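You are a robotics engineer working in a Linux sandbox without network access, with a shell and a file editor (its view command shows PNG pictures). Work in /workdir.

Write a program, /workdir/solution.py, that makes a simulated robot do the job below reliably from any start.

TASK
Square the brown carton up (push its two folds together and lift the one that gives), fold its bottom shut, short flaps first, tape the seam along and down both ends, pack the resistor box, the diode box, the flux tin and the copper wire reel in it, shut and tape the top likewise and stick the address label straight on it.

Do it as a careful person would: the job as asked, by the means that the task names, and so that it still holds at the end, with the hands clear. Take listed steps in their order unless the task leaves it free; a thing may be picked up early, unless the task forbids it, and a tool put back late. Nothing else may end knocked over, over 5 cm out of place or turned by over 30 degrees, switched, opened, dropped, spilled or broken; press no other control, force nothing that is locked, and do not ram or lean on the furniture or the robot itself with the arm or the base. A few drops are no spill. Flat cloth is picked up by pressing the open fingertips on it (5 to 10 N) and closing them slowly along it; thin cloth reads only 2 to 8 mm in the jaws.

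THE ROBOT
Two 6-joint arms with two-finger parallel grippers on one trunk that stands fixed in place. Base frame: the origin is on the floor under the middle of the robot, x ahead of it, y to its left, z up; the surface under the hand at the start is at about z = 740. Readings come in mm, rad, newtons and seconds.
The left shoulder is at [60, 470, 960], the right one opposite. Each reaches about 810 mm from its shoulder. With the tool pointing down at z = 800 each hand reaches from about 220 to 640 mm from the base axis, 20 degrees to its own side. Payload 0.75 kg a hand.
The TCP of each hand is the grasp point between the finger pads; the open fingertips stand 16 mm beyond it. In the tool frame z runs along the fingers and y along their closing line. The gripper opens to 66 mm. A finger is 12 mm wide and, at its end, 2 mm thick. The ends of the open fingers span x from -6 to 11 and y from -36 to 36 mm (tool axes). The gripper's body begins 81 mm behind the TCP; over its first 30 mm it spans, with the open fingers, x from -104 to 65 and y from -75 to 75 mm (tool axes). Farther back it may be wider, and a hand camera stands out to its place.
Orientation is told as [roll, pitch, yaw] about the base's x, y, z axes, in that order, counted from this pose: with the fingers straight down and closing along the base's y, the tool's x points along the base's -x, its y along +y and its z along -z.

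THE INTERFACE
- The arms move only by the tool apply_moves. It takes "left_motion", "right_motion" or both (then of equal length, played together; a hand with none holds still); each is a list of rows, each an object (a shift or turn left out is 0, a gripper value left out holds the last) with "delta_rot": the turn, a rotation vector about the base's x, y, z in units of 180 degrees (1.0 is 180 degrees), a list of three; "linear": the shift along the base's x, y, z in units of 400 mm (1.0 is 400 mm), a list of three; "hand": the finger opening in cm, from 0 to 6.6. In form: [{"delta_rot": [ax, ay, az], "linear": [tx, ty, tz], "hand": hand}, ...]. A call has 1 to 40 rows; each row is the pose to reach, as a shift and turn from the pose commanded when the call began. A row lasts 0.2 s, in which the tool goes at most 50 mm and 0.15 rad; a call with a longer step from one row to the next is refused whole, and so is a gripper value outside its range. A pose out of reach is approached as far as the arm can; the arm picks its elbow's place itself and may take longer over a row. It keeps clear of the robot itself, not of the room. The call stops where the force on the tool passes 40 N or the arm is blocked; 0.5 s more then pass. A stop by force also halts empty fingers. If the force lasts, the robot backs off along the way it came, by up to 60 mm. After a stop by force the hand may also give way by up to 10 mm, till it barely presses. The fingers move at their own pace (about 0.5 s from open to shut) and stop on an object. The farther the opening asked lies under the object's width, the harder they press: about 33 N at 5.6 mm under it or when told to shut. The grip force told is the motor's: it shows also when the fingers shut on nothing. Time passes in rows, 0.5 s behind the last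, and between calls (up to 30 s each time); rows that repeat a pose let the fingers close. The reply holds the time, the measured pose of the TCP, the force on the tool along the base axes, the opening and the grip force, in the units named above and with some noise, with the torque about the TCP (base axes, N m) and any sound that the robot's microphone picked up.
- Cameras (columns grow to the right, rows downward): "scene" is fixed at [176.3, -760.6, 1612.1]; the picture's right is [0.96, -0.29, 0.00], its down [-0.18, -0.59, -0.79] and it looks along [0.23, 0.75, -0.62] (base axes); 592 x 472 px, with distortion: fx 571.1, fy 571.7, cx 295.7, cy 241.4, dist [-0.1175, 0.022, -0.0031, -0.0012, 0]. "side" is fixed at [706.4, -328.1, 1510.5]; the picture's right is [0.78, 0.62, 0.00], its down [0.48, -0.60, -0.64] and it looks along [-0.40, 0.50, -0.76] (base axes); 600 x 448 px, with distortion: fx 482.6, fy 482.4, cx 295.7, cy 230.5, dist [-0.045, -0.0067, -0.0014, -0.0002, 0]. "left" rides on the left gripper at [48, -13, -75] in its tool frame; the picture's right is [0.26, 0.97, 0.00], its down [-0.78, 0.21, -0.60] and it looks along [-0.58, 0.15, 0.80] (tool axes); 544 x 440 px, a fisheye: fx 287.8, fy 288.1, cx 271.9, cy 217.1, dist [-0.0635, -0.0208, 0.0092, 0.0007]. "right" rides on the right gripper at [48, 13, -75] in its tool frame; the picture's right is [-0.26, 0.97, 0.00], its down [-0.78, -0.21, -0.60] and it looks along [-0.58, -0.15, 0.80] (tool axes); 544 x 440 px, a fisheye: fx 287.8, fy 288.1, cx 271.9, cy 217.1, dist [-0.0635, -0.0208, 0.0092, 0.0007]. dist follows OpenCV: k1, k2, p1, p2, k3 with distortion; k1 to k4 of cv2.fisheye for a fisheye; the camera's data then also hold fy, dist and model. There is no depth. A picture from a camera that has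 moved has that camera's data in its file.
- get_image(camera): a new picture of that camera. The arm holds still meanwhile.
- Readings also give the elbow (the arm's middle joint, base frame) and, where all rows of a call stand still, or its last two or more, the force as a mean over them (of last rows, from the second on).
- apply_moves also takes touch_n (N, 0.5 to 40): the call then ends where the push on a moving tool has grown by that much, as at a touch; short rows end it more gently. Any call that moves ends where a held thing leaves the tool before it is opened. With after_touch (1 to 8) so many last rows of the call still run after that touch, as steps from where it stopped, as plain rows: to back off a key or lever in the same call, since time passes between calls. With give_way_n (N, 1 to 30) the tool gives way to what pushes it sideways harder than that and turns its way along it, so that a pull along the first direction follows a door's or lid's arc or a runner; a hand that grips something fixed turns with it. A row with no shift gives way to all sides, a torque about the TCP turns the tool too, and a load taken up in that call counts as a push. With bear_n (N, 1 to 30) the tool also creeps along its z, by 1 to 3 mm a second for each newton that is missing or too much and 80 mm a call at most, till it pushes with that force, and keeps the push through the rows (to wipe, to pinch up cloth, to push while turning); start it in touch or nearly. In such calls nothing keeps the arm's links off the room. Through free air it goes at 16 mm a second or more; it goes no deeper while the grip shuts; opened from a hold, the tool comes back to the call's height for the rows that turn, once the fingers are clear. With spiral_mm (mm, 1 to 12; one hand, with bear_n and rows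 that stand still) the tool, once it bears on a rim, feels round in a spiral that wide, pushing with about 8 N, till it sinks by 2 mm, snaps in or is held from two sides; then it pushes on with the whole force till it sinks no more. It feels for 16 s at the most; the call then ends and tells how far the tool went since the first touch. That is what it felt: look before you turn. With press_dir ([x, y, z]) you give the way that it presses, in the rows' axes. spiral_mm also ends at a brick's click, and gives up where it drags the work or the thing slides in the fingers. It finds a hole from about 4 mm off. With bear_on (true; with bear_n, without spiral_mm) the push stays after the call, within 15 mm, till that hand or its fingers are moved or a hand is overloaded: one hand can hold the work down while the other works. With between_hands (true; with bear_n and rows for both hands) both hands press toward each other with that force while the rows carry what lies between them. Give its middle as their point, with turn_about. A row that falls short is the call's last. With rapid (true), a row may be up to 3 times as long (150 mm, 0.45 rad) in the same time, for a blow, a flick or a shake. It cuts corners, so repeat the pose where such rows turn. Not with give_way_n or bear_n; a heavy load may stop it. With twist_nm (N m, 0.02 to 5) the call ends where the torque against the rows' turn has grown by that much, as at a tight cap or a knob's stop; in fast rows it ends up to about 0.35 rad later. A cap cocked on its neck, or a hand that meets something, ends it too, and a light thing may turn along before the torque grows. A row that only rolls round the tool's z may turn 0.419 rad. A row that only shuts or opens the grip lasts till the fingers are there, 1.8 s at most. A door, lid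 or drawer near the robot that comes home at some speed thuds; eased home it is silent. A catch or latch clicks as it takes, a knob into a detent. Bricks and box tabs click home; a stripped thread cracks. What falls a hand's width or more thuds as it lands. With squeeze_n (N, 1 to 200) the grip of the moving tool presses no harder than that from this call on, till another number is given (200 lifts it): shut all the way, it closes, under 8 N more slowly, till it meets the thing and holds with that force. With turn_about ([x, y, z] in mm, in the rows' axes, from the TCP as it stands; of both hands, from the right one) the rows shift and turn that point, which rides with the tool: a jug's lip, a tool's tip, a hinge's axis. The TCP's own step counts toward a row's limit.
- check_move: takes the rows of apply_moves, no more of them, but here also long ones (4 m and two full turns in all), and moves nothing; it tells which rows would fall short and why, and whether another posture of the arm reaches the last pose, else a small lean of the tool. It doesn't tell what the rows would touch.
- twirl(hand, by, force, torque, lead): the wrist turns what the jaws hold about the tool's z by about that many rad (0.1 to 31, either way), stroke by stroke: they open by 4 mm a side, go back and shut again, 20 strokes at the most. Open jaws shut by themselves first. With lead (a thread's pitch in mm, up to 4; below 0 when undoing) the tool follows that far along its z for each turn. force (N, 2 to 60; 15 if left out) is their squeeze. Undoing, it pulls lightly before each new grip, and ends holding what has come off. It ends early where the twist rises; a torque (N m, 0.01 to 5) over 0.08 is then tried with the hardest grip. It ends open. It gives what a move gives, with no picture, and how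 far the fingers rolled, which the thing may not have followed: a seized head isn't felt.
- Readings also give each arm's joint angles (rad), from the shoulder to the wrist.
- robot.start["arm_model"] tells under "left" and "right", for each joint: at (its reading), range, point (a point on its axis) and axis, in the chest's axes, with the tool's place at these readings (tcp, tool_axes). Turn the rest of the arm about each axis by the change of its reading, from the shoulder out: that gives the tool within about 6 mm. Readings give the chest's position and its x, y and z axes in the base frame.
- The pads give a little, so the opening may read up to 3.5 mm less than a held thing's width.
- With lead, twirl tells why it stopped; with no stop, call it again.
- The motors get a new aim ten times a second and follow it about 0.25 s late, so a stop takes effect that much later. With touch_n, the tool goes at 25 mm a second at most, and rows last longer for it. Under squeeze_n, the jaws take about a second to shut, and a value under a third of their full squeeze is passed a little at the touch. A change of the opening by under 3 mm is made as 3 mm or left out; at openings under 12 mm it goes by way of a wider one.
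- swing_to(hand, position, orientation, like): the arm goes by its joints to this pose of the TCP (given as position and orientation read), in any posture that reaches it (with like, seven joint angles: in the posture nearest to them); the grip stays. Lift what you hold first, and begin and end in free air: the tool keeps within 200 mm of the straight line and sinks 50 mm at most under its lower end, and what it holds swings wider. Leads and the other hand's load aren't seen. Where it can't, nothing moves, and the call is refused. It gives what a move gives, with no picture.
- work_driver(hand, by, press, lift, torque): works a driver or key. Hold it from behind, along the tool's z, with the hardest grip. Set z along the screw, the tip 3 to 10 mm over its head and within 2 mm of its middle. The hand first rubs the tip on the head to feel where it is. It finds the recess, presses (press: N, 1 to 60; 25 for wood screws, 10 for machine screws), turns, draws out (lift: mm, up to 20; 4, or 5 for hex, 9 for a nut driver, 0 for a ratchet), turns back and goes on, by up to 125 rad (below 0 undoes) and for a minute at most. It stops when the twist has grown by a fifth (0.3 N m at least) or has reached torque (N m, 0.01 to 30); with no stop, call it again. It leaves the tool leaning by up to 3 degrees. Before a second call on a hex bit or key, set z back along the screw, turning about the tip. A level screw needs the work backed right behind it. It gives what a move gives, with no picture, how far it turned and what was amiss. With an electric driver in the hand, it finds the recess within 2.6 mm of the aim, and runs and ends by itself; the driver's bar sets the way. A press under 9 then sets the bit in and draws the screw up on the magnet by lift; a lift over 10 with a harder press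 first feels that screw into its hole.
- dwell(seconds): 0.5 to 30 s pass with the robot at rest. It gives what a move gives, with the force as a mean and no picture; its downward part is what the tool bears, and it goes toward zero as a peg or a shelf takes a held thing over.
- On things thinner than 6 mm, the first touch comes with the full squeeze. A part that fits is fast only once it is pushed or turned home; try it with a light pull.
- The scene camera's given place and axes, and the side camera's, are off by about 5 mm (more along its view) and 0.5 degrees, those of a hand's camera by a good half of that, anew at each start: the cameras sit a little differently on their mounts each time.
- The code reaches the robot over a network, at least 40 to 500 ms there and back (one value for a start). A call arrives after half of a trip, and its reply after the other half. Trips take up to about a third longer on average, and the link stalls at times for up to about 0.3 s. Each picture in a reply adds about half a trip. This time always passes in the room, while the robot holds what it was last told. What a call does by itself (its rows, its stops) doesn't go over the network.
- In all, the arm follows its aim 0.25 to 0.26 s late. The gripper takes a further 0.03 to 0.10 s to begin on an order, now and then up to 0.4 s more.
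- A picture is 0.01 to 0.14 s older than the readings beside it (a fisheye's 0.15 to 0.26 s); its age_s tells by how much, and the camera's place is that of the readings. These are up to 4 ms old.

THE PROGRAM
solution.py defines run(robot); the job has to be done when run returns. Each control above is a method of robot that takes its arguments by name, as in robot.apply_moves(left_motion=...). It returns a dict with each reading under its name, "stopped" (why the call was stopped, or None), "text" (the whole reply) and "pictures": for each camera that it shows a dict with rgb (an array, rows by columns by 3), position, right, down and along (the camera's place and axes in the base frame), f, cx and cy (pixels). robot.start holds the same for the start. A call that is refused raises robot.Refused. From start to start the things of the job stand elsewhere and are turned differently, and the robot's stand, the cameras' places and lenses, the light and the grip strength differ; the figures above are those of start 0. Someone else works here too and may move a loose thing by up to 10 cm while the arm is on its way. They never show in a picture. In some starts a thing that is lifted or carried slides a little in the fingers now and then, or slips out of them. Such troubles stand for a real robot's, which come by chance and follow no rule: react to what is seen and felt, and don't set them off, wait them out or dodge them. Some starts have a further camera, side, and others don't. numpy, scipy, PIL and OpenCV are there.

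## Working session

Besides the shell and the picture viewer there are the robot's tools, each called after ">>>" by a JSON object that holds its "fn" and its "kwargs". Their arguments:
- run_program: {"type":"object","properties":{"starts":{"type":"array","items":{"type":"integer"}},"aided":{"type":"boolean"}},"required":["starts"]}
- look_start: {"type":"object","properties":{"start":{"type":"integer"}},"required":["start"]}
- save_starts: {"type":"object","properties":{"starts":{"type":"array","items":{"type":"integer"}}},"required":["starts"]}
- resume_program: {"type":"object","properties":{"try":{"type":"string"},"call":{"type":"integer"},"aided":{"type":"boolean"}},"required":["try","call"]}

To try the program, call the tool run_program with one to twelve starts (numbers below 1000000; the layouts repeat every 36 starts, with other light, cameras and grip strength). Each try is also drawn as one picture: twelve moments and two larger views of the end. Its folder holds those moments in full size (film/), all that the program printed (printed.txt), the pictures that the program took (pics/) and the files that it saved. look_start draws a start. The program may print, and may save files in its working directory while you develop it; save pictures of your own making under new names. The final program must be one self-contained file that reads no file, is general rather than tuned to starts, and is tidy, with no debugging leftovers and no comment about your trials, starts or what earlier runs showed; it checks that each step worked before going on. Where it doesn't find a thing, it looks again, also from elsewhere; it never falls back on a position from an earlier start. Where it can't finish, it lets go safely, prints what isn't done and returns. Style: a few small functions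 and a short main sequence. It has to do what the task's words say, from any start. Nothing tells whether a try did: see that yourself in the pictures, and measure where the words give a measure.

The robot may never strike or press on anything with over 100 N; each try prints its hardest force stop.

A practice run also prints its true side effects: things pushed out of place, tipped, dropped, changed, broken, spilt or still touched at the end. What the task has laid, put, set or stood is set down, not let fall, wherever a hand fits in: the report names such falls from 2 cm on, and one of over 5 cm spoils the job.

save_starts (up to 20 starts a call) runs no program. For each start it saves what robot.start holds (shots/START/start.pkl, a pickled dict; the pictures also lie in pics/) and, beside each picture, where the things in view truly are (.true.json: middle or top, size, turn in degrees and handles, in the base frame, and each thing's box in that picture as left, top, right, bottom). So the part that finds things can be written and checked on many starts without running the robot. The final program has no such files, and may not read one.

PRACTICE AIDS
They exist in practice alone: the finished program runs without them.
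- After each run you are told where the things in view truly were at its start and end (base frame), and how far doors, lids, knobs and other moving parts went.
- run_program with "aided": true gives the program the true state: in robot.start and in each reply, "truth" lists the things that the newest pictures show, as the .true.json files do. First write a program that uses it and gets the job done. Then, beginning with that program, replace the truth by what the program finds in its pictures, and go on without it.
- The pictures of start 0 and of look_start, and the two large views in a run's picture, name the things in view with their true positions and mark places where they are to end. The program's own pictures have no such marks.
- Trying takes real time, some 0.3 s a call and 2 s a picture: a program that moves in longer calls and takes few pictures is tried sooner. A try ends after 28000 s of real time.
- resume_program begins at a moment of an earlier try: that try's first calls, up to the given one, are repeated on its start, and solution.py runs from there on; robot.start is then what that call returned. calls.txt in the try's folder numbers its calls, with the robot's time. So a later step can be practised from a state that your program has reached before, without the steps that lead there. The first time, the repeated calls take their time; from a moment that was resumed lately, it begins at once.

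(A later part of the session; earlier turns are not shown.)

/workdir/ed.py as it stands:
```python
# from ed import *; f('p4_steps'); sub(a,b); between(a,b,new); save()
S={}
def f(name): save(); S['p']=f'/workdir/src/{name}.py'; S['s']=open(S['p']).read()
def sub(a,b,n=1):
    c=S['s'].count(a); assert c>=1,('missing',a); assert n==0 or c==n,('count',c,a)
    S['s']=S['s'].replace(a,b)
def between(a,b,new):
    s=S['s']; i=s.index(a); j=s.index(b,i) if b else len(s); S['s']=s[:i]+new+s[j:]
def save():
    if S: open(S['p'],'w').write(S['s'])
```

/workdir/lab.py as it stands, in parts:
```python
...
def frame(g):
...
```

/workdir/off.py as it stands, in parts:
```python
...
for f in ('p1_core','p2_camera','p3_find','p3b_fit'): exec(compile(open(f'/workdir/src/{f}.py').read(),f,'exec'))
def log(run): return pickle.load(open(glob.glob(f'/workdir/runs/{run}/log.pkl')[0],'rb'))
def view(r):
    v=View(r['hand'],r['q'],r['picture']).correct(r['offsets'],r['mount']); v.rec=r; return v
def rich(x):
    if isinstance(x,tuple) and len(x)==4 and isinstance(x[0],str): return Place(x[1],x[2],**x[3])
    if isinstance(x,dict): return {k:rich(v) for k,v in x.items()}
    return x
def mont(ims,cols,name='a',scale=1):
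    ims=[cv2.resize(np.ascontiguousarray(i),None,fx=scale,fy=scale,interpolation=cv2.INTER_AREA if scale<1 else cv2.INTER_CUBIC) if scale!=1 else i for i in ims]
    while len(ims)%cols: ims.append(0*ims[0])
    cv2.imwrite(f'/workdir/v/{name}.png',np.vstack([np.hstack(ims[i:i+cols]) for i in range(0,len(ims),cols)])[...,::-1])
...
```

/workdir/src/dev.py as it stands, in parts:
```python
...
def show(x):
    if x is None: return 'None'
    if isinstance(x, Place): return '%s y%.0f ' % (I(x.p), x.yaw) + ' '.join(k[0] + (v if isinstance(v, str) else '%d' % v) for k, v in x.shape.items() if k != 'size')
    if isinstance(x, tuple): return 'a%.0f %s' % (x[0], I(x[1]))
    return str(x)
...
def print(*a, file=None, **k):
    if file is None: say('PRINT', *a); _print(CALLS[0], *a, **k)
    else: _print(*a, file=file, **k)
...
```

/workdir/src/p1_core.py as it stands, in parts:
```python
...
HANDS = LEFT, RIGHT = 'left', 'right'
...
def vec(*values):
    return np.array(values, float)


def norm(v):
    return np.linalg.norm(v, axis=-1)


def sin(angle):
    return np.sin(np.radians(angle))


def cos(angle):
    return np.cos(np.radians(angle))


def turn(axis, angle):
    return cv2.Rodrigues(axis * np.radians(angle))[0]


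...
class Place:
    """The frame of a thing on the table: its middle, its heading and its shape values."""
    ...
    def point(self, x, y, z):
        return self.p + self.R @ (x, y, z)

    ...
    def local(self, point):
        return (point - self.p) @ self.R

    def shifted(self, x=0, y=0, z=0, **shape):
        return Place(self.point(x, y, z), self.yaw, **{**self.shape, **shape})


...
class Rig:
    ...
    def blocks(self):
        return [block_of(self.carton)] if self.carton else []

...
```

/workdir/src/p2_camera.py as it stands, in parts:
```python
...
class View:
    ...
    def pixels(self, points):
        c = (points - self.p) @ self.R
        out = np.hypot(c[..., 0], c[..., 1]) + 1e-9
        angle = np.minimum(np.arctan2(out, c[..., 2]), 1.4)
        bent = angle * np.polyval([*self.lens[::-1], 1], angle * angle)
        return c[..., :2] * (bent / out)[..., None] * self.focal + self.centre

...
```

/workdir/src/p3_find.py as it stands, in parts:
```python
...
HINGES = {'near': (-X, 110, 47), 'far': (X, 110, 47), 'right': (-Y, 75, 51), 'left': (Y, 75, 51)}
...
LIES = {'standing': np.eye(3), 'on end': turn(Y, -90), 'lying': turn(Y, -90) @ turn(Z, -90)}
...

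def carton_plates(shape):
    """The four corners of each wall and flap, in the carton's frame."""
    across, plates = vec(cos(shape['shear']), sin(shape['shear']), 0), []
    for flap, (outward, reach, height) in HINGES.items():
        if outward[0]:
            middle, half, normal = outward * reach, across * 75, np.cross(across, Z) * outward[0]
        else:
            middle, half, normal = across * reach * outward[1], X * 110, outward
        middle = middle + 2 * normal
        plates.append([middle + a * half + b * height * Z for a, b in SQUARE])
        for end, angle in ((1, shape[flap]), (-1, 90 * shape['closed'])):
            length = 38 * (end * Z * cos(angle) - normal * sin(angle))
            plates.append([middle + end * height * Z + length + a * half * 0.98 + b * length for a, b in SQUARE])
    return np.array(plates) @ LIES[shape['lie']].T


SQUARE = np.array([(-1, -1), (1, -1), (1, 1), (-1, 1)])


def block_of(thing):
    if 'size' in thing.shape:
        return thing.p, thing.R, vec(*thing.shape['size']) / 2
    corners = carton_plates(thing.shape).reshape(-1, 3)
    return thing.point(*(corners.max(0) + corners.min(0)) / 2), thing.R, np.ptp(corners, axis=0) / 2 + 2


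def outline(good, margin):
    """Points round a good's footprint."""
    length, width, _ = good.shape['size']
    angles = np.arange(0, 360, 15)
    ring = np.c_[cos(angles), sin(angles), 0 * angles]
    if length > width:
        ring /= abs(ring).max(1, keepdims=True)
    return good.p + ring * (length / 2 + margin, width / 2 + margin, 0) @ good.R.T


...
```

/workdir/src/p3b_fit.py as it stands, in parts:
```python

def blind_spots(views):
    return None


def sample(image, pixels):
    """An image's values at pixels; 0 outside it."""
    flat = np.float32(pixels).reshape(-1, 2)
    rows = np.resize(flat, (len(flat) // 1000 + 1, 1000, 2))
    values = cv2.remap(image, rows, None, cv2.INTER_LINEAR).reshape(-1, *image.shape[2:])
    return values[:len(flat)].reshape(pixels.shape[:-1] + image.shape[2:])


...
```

View /workdir/v/b.png

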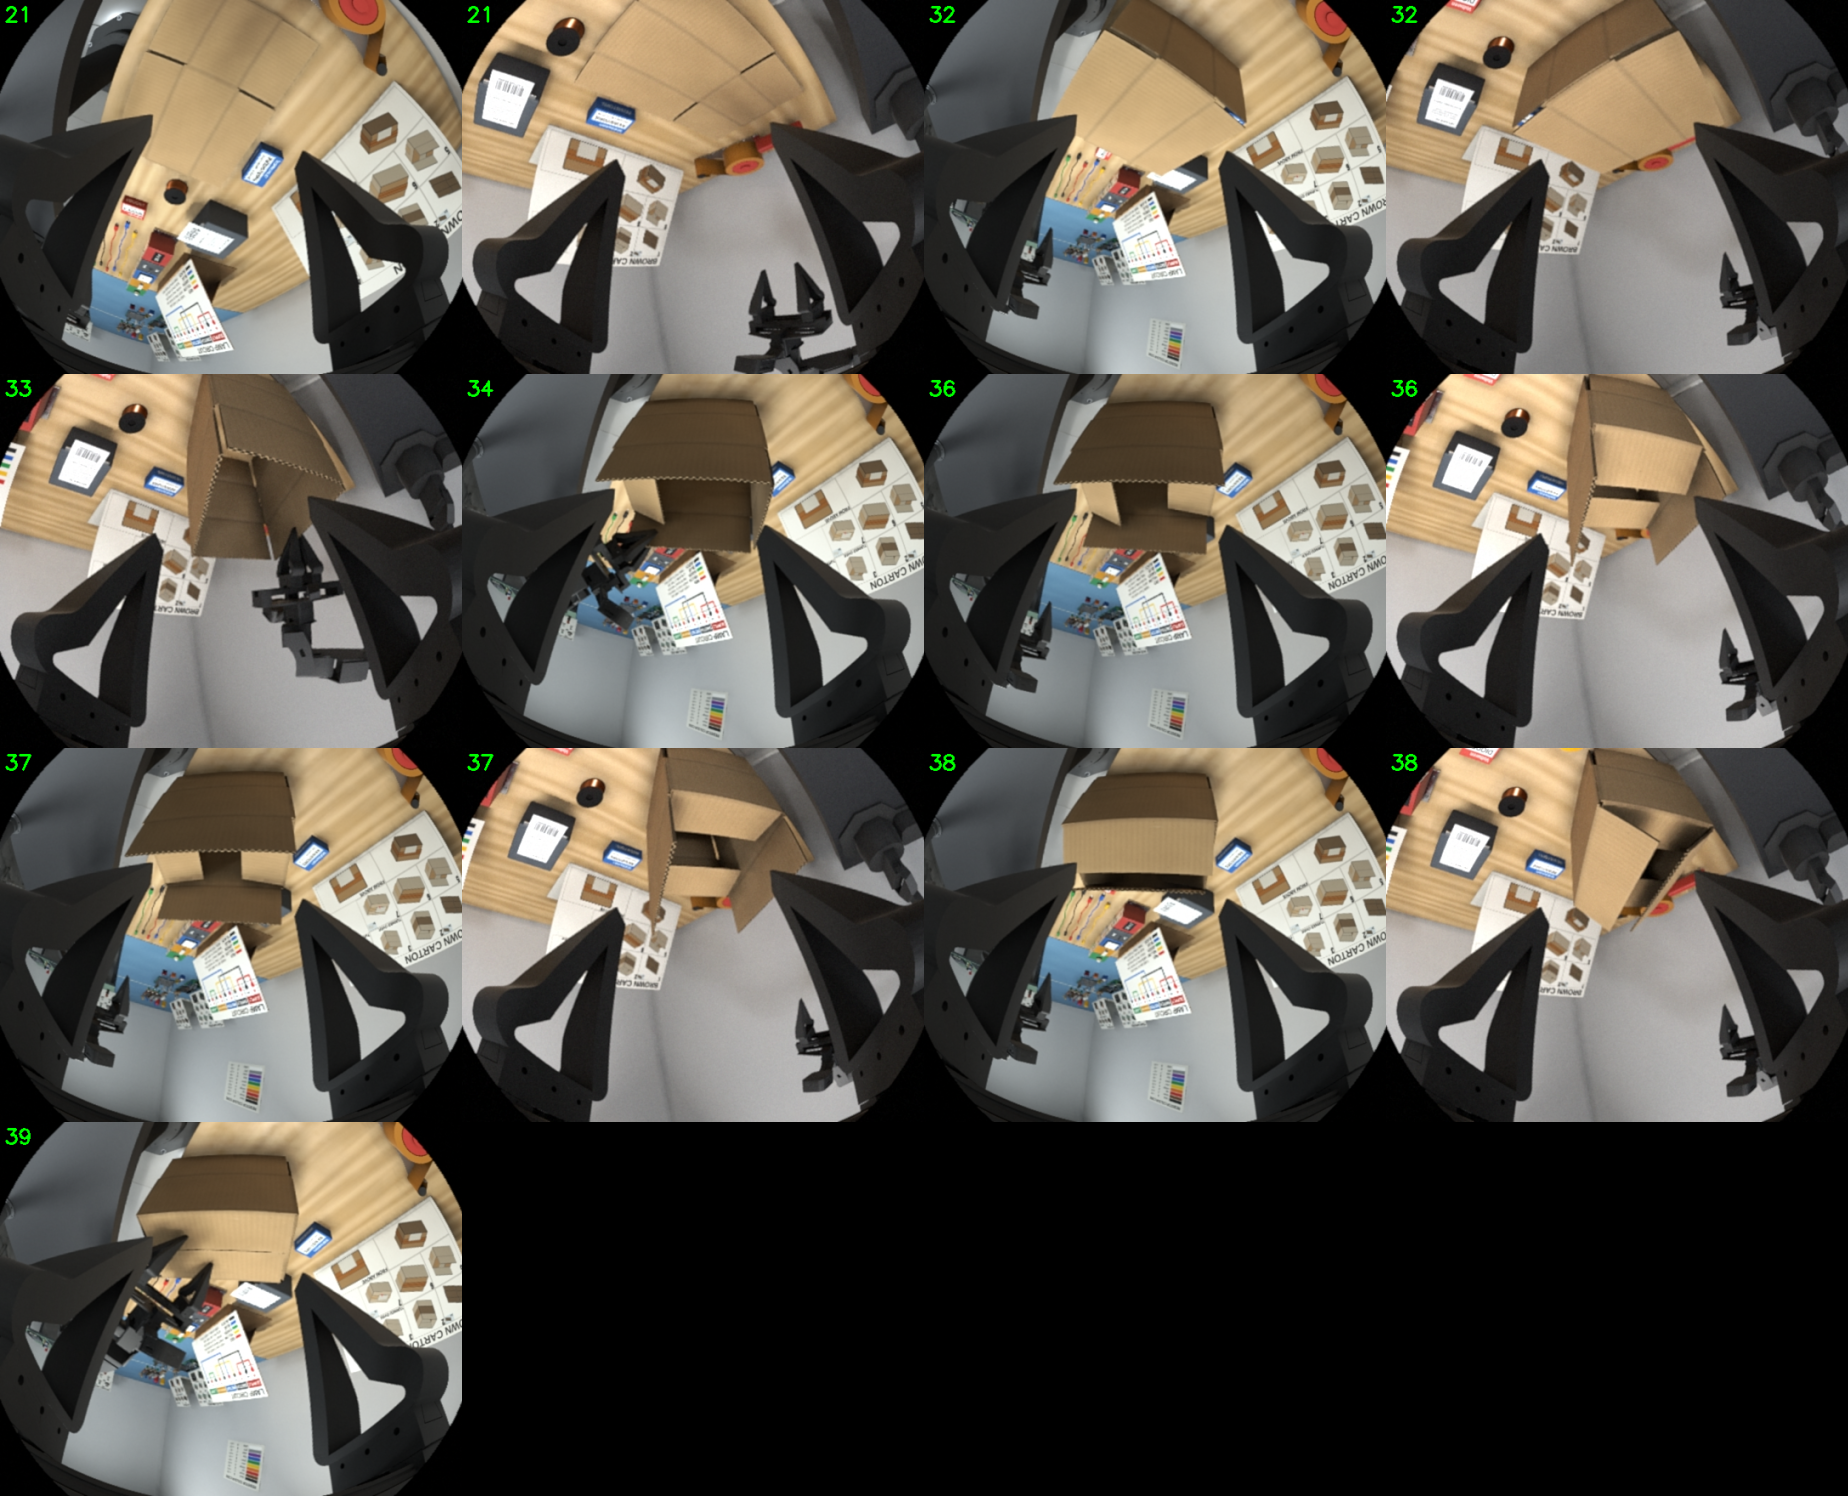

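View /workdir/v/a.png

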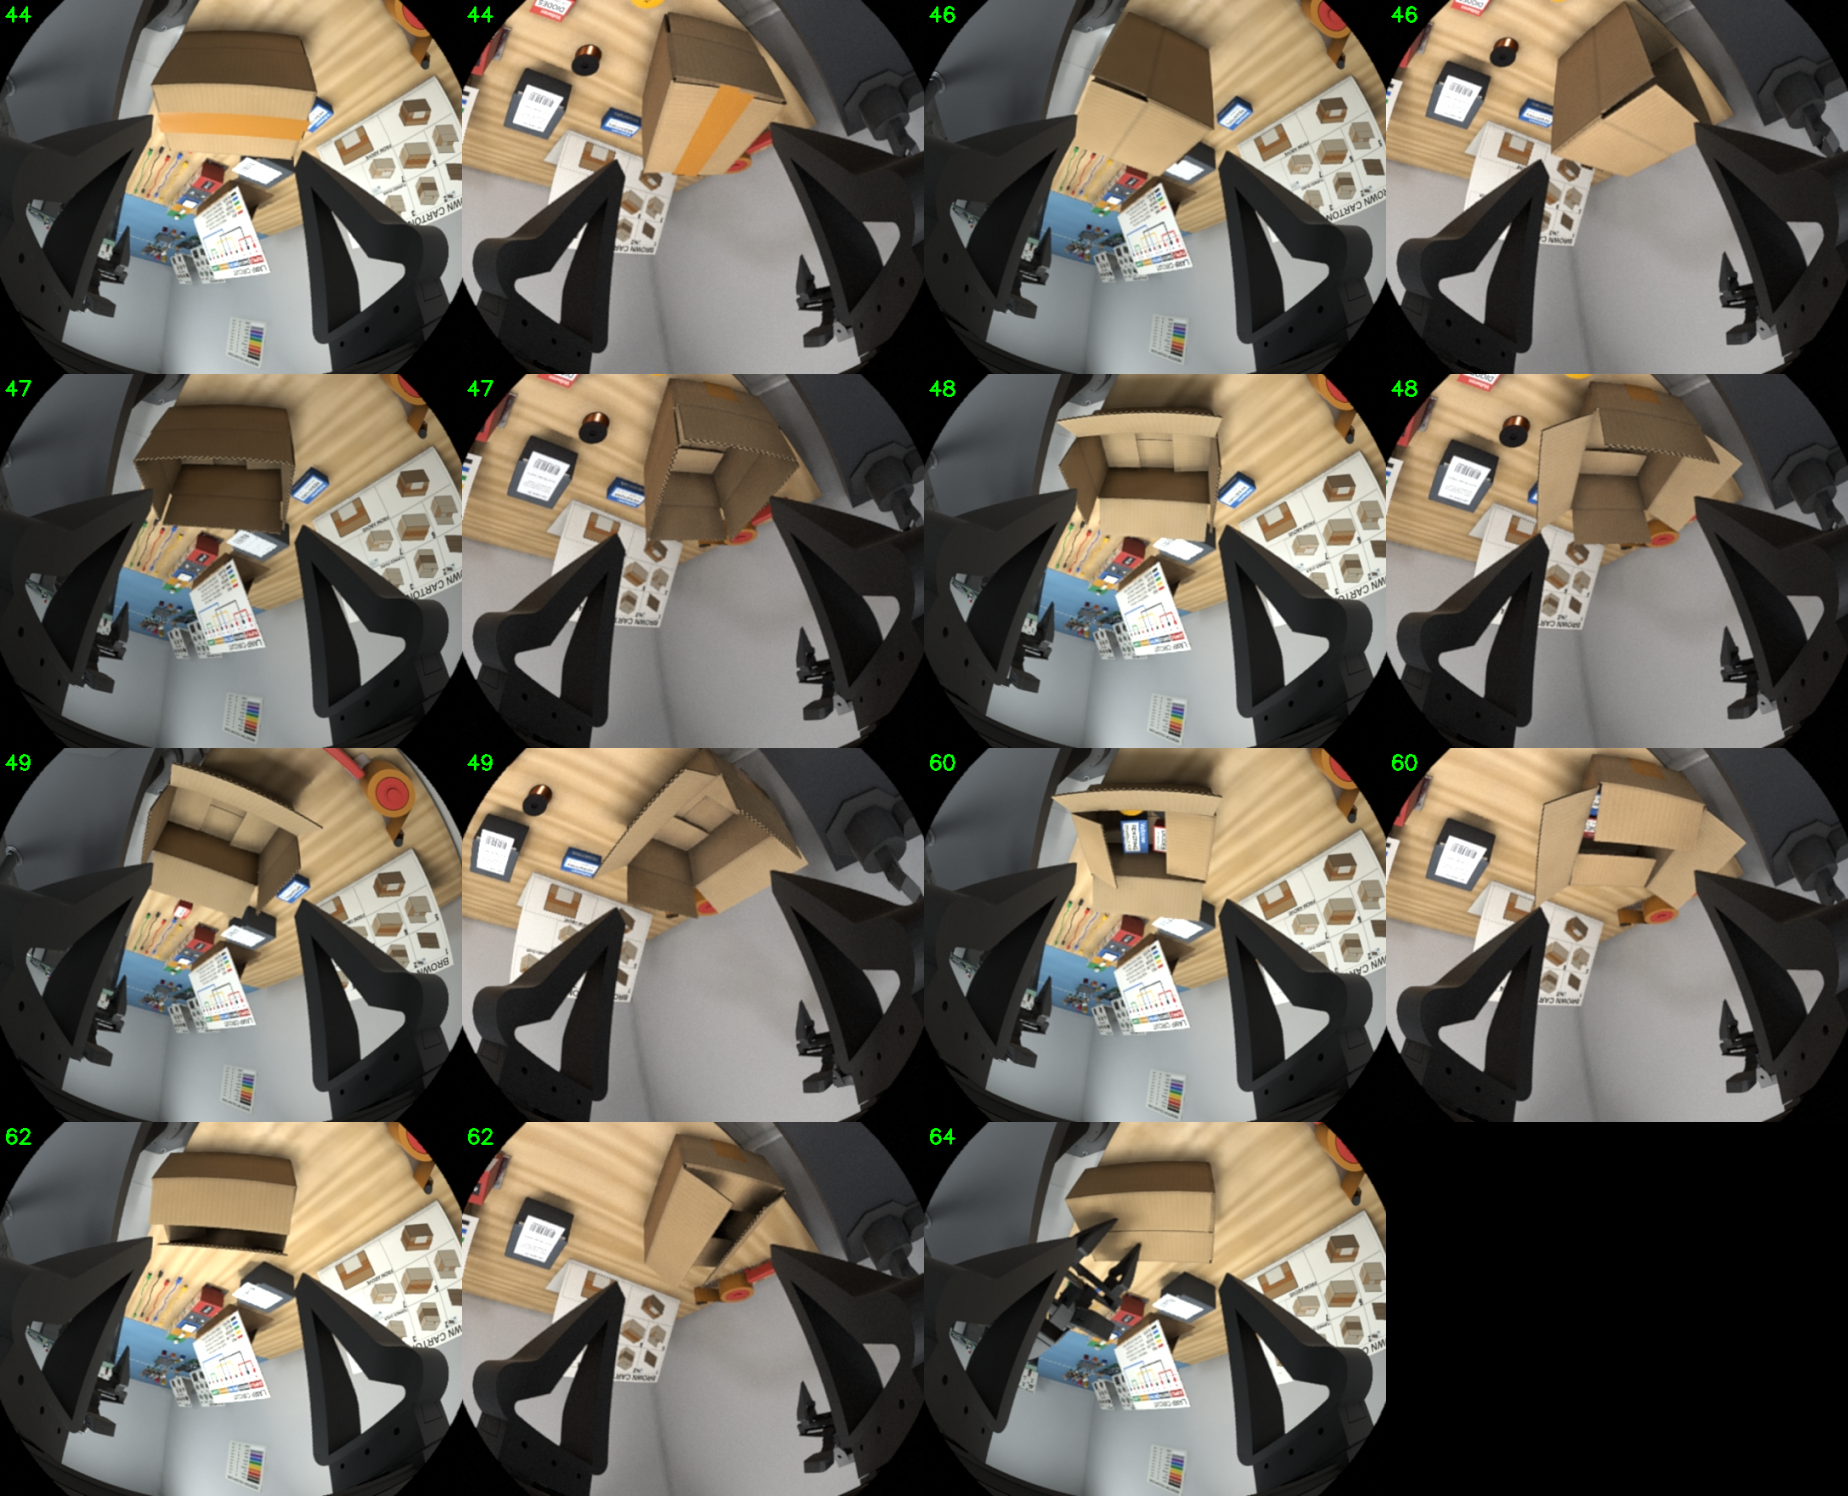

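```bash
cd /workdir; cat > t19.py <<'E'
from off import *
L=log('088_start1')
for i in (21,47,62):
    e=L[i]; t=rich(e['true']); F=t.R@LIES[t.shape['lie']]; print(i,t.shape)
    for k,v in e['T'].items():
        if 'carton' in k and (i!=21 or 'flap' not in k): print(k[12:],{a:((np.array(b)-t.p)@F if a in('centre','pivot') else np.array(b)@F if a=='axis' else b) for a,b in v.items() if a in('centre','pivot','size','now')})
for k,v in L[21]['T'].items():
    if 'carton' not in k: print(k,{a:b for a,b in v.items() if a not in('name','box')})
E
python3 t19.py
```

```text
21 {'lie': 'lying', 'shear': 2.0, 'closed': False, 'near': 0.0, 'far': -0.0, 'right': 0, 'left': 0.0, 'tilt': np.float64(1.0493000993974844)}
 inside {'size': [208.0, 138.0]}
 right wall {'centre': array([110.7,  -2.3,   0.3]), 'pivot': array([35.6, -3.3,  0.1]), 'now': 2.0}
 back wall {'centre': array([74.6,  4.7,  0.2]), 'pivot': array([184.7,   2.7,   0.5]), 'now': 178.0}
 left wall {'centre': array([-110.4,    1.8,   -0.3]), 'pivot': array([-35.4,   2.8,  -0.1]), 'now': 2.0}
47 {'lie': 'standing', 'shear': 92.5, 'closed': True, 'near': 0.4, 'far': 1.4, 'right': -0.8, 'left': 0.0, 'tilt': np.float64(0.0)}
 {'centre': array([  3.2, -77. ,   0. ]), 'size': [220.0, 101.0, 4.0]}
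 right top flap {'centre': array([-111.6,    0.2,   85. ]), 'pivot': array([-111.6,    0.2,   47. ]), 'now': 0.4}
 front top flap {'centre': array([  2.7, -77.9,  89. ]), 'pivot': array([  3.2, -77. ,  51. ]), 'now': -0.8}
 back top flap {'centre': array([-3.4, 76.6, 89. ]), 'pivot': array([-3.4, 76.6, 51. ]), 'now': 0.0}
 right wall {'centre': array([-111.6,    0.2,    0. ]), 'pivot': array([-107.3,  -74.8,    0. ]), 'now': 87.5}
 left top flap {'centre': array([110.5,  -0.2,  85. ]), 'pivot': array([111.9,   0.2,  47. ]), 'now': 1.4}
 back wall {'centre': array([-3.4, 76.6,  0. ]), 'pivot': array([-112.8,   74.6,    0. ]), 'now': 92.5}
 right bottom flap {'centre': array([-73.9,   1.7, -44. ]), 'pivot': array([-111.6,    0.2,  -46. ]), 'now': 94.0}
 left wall {'centre': array([111.9,   0.2,   0. ]), 'pivot': array([107.1,  74.4,   0. ]), 'now': 87.5}
 front bottom flap {'centre': array([  3.1, -38.9, -50. ]), 'pivot': array([  3.2, -77. , -50. ]), 'now': 90.5}
62 {'lie': 'standing', 'shear': 92.5, 'closed': True, 'near': 100.3, 'far': 98.6, 'right': 45.6, 'left': 47.7, 'tilt': np.float64(0.0)}
 {'centre': array([  3. , -76.9,   0. ]), 'size': [220.0, 101.0, 4.0]}
 front top flap {'centre': array([  3.6, -49.2,  78. ]), 'pivot': array([  3. , -76.9,  51. ]), 'now': 45.6}
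 right top flap {'centre': array([-74.8,   1.8,  40. ]), 'pivot': array([-111.9,   -0.7,   47. ]), 'now': 100.3}
 back top flap {'centre': array([-3.8, 48.8, 77. ]), 'pivot': array([-3.2, 76.5, 51. ]), 'now': 47.7}
 right wall {'centre': array([-111.5,    0.2,    0. ]), 'pivot': array([-107. ,  -74.9,    0. ]), 'now': 87.5}
 left top flap {'centre': array([73.7, -1.8, 41. ]), 'pivot': array([111.7,   0.2,  47. ]), 'now': 98.6}
 back wall {'centre': array([-3.2, 76.5,  0. ]), 'pivot': array([-112.8,   74.9,    0. ]), 'now': 92.5}
 front bottom flap {'centre': array([  3.2, -38.9, -50. ]), 'pivot': array([  3. , -76.9, -50. ]), 'now': 90.0}
 left wall {'centre': array([111.7,   0.2,   0. ]), 'pivot': array([106.8,  74.5,   0. ]), 'now': 87.5}
 back bottom flap {'centre': array([ -3.5,  38.5, -50. ]), 'pivot': array([ -3.2,  76.5, -50. ]), 'now': 90.0}
resistor box {'centre': [595.0, 183.0, 755.0], 'size': [84.0, 50.0, 30.0], 'yaw': -86.0, 'tilt': 0, 'foot_top_z': [740.0, 770.0]}
diode box {'centre': [393.0, -93.0, 754.0], 'size': [66.0, 44.0, 28.0], 'yaw': -174.0, 'tilt': 0, 'foot_top_z': [740.0, 768.0]}
flux tin {'centre': [307.0, 23.0, 753.0], 'size': [51.0, 51.0, 26.0], 'yaw': -7.0, 'tilt': 0, 'foot_top_z': [740.0, 766.0]}
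copper wire reel {'centre': [471.0, 22.0, 756.0], 'size': [52.0, 52.0, 32.0], 'yaw': -63.0, 'tilt': 0, 'foot_top_z': [740.0, 772.0]}
address label {'centre': [575.0, -29.0, 815.0], 'size': [76.0, 114.0, 0.0], 'yaw': -92.0, 'tilt': 0, 'foot_top_z': [814.0, 816.0]}
```

```bash
cd /workdir; cat > ed1.py <<'E'
from ed import *
f('p3_find')
between('def carton_plates','def outline','''def carton_plates(shape):
    """The walls and flaps as blocks (middle, axes, half sizes) in the carton's frame."""
    across, lie, plates = vec(cos(shape['shear']), sin(shape['shear']), 0), LIES[shape['lie']], []
    for flap, (outward, reach, height) in HINGES.items():
        if outward[0]:
            middle, along, half = outward * reach, across * outward[0], 75
        else:
            middle, along, half = across * reach * outward[1], -X * outward[1], 110
        normal = np.cross(along, Z)
        middle = middle + 2 * normal
        plates.append((middle, np.c_[along, Z, normal], vec(half, height, 2)))
        for end, angle in ((1, shape[flap]), (-1, 90 * shape['closed'])):
            R = turn(along, -end * angle) @ np.c_[along, Z, normal]
            plates.append((middle + end * (height * Z + 38 * R[:, 1]), R, vec(half - 1, 38, 2)))
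    return [(lie @ p, lie @ R, half) for p, R, half in plates]


CORNERS = np.array(list(itertools.product((-1, 1), repeat=3)))
EDGES = np.array([pair for pair in itertools.combinations(CORNERS, 2) if norm(pair[0] - pair[1]) == 2])


def edges_of(blocks):
    """The two ends of each edge of the blocks."""
    return np.vstack([p + EDGES * half @ R.T for p, R, half in blocks])


def block_of(thing):
    if 'size' in thing.shape:
        return thing.p, thing.R, vec(*thing.shape['size']) / 2
    corners = edges_of(carton_plates(thing.shape)).reshape(-1, 3)
    return thing.point(*(corners.max(0) + corners.min(0)) / 2), thing.R, np.ptp(corners, axis=0) / 2


''')
f('p3b_fit')
between('def blind_spots','def sample','''# ---------------------------------------------------------------- fitting shapes to pictures

def blind_spots(views):
    """Where a hand's pictures never show anything but its own black fingers and their rim."""
    brightest = np.max([cv2.blur(view.rgb[..., 1], (3, 3)) for view in views], axis=0)
    dark = brightest < 0.45 * np.sort(brightest, axis=None)[-30000]
    return cv2.dilate(np.uint8(dark), np.ones((7, 7))) > 0


def blurred(image, sigma):
    return cv2.GaussianBlur(np.float32(image), (0, 0), sigma)


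def hues(view):
    """How red, how yellow and how bright each pixel is."""
    red, green, blue = cv2.split(np.log(blurred(view.rgb, 0.7) + 8))
    return np.dstack([red - green, green - blue, green])


def edge_maps(view):
    """How clear an edge each pixel is, with twice its angle, from much blurred to sharp."""
    dx, dy = (cv2.Sobel(hues(view), -1, *order) for order in ((1, 0), (0, 1)))
    power = (dx * dx + dy * dy).sum(2)
    usual = blurred(power, 3) + 8 * np.median(power[~view.blind])
    edges = np.dstack([(dy * dy - dx * dx).sum(2), -2 * (dx * dy).sum(2)]) * (~view.blind / usual)[..., None]
    return [blurred(edges, sigma) for sigma in BLURS]


BLURS = (6, 3, 1.5, 0.7)


def strokes(lines, count=12):
    """Lines cut into short pieces, each given by its ends."""
    lines = lines[norm(lines[:, 1] - lines[:, 0]) > 6]
    points = np.linspace(lines[:, 0], lines[:, 1], count + 1)
    return np.stack([points[:-1], points[1:]], axis=2).reshape(-1, 2, 3)


def in_sight(eye, pieces, blocks):
    """The pieces that no block hides from an eye."""
    p, R, half = map(np.array, zip(*blocks))
    start, way = (eye - p)[:, None] @ R, (pieces.mean(1) - eye) @ R + 1e-9
    reach = (half[:, None] - 0.3) / abs(way)
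    enter, leave = (-start / way - reach).max(2), (-start / way + reach).min(2)
    return pieces[~(enter < np.minimum(leave, 1)).any(0)]


def placed(points, ways, z):
    """Points of a thing for each of its ways (x, y, yaw) to stand."""
    R = Rotation.from_euler('z', ways[:, 2:], degrees=True).as_matrix()
    moved = points.reshape(-1, 3) @ R.transpose(0, 2, 1) + np.c_[ways[:, :2], np.full(len(ways), z)][:, None]
    return moved.reshape(len(ways), *points.shape)


def edge_score(view, pieces, level):
    """How many pixels of the pieces' length lie on edges that run their way."""
    ends = view.pixels(pieces)
    dx, dy = np.moveaxis(ends[..., 1, :] - ends[..., 0, :], -1, 0)
    found = sample(view.edges[level], (ends[..., 0, :] + ends[..., 1, :]) / 2)
    return ((found[..., 0] * (dx * dx - dy * dy) + found[..., 1] * 2 * dx * dy) / (np.hypot(dx, dy) + 0.01)).sum(-1)


def search(score, ways, step, levels=(0, 1, 1, 2, 2, 3, 3, 3)):
    """Keep the ways that score best and try others round them, in ever sharper pictures."""
    rng = np.random.default_rng(0)
    for level in levels:
        best = ways[np.argsort(-score(ways, level))[:10]]
        ways = np.vstack([best, np.repeat(best, 9, axis=0) + rng.normal(size=(90, len(step))) * step * BLURS[level]])
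    return best[0]


def round_about(way, spread, count):
    return np.vstack([way, way + np.random.default_rng(0).uniform(-1, 1, (count, len(way))) * spread])


def carton_score(box, views):
    """A function that tells how well a carton of this shape fits at ways near its own."""
    plates = carton_plates(box.shape)
    pieces = strokes(edges_of(plates))
    shown = [in_sight(box.local(view.p), pieces, plates) for view in views]
    return lambda ways, level: sum(edge_score(view, placed(its, ways, box.p[2]), level) for view, its in zip(views, shown))


def way_of(place):
    return vec(*place.p[:2], place.yaw)


def moved_to(place, way):
    return Place((*way[:2], place.p[2]), way[2], **place.shape)


def reshape(box, views, name, values, level):
    """The carton with the one of these values that fits best."""
    return max((box.shifted(**{name: value}) for value in values),
               key=lambda trial: carton_score(trial, views)(way_of(box)[None], level)[0])


def fit_carton(g, views):
    box, step = g.carton, vec(0.6, 0.6, 0.3)
    box = moved_to(box, search(carton_score(box, views), round_about(way_of(box), (30, 30, 10), 600), step, (0, 1, 1)))
    for level, reach, stride in ((1, 48, 6), (2, 12, 3), (3, 3, 1)):
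        box = reshape(box, views, 'shear', box.shape['shear'] + np.arange(-reach, reach + 1, stride) / 3, level)
        for flap in HINGES:
            box = reshape(box, views, flap, box.shape[flap] + np.arange(-reach, reach + 1, stride), level)
        box = moved_to(box, search(carton_score(box, views), round_about(way_of(box), 2 * step * BLURS[level], 100), step, (level,) * 3))
    return box


''')
save()
E
python3 ed1.py
cat >> off.py <<'E'
import types,os
RUNS=[d.split('/')[-1] for d in sorted(glob.glob('/workdir/runs/0[89]*')+glob.glob('/workdir/runs/1*')) if os.path.exists(d+'/log.pkl') and d.split('/')[-1]>='085']
def blinds(L):
    return {h:blind_spots([view(e['views'][0]) for e in L[:20] if e['views'][0]['hand']==h]) for h in HANDS}
def prep(e,B):
    vs=[view(r) for r in e['views']]
    for v in vs: v.blind=B[v.hand]; v.edges=edge_maps(v)
    g=types.SimpleNamespace(**rich(e.get('prior',{}))); return g,vs
def sh(x):
    if x is None: return 'None'
    if isinstance(x,tuple): return 'a%.0f %s'%(x[0],x[1])
    return '%s y%.0f '%(x.p.round().astype(int),x.yaw)+' '.join(k[0]+(v[:2] if isinstance(v,str) else '%d'%v) for k,v in x.shape.items() if k not in('size','closed','tilt'))
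def draw(im,v,pieces,col,s=1):
    for P in v.pixels(pieces): cv2.polylines(im,[np.int32(((P+.5)*s-.5)*16)],False,col,1,cv2.LINE_AA,4)
def drawbox(im,v,box,col,s=1):
    pl=carton_plates(box.shape); pc=in_sight(box.local(v.p),strokes(edges_of(pl)),pl); draw(im,v,box.p+pc@box.R.T,col,s)
def big(v,s): return cv2.resize(v.rgb,None,fx=s,fy=s,interpolation=cv2.INTER_CUBIC)
E
cat > t20.py <<'E'
from off import *
L=log('088_start1'); B=blinds(L); ims=[]
for i in (36,48):
    g,vs=prep(L[i],B); t=rich(L[i]['true'])
    t0=time.time(); got=fit_carton(g,vs); print(time.time()-t0,sh(t),'|',sh(got))
    for v in vs:
        im=big(v,2); drawbox(im,v,got,(0,255,0),2); ims.append(im[:520,200:950])
        e=np.clip(norm(v.edges[3])*160,0,255).astype(np.uint8); ims.append(cv2.resize(np.dstack([e]*3),None,fx=2,fy=2)[:520,200:950])
mont(ims,2)
E
python3 t20.py
```

```text
1.048410177230835 [378 188 866] y32 lst s87 n64 f97 r0 l0 | [384 187 866] y33 lst s87 n64 f99 r1 l0
1.038461685180664 [378 186 792] y31 lst s92 n0 f1 r-52 l-51 | [384 187 792] y31 lst s91 n0 f2 r-51 l-51
```

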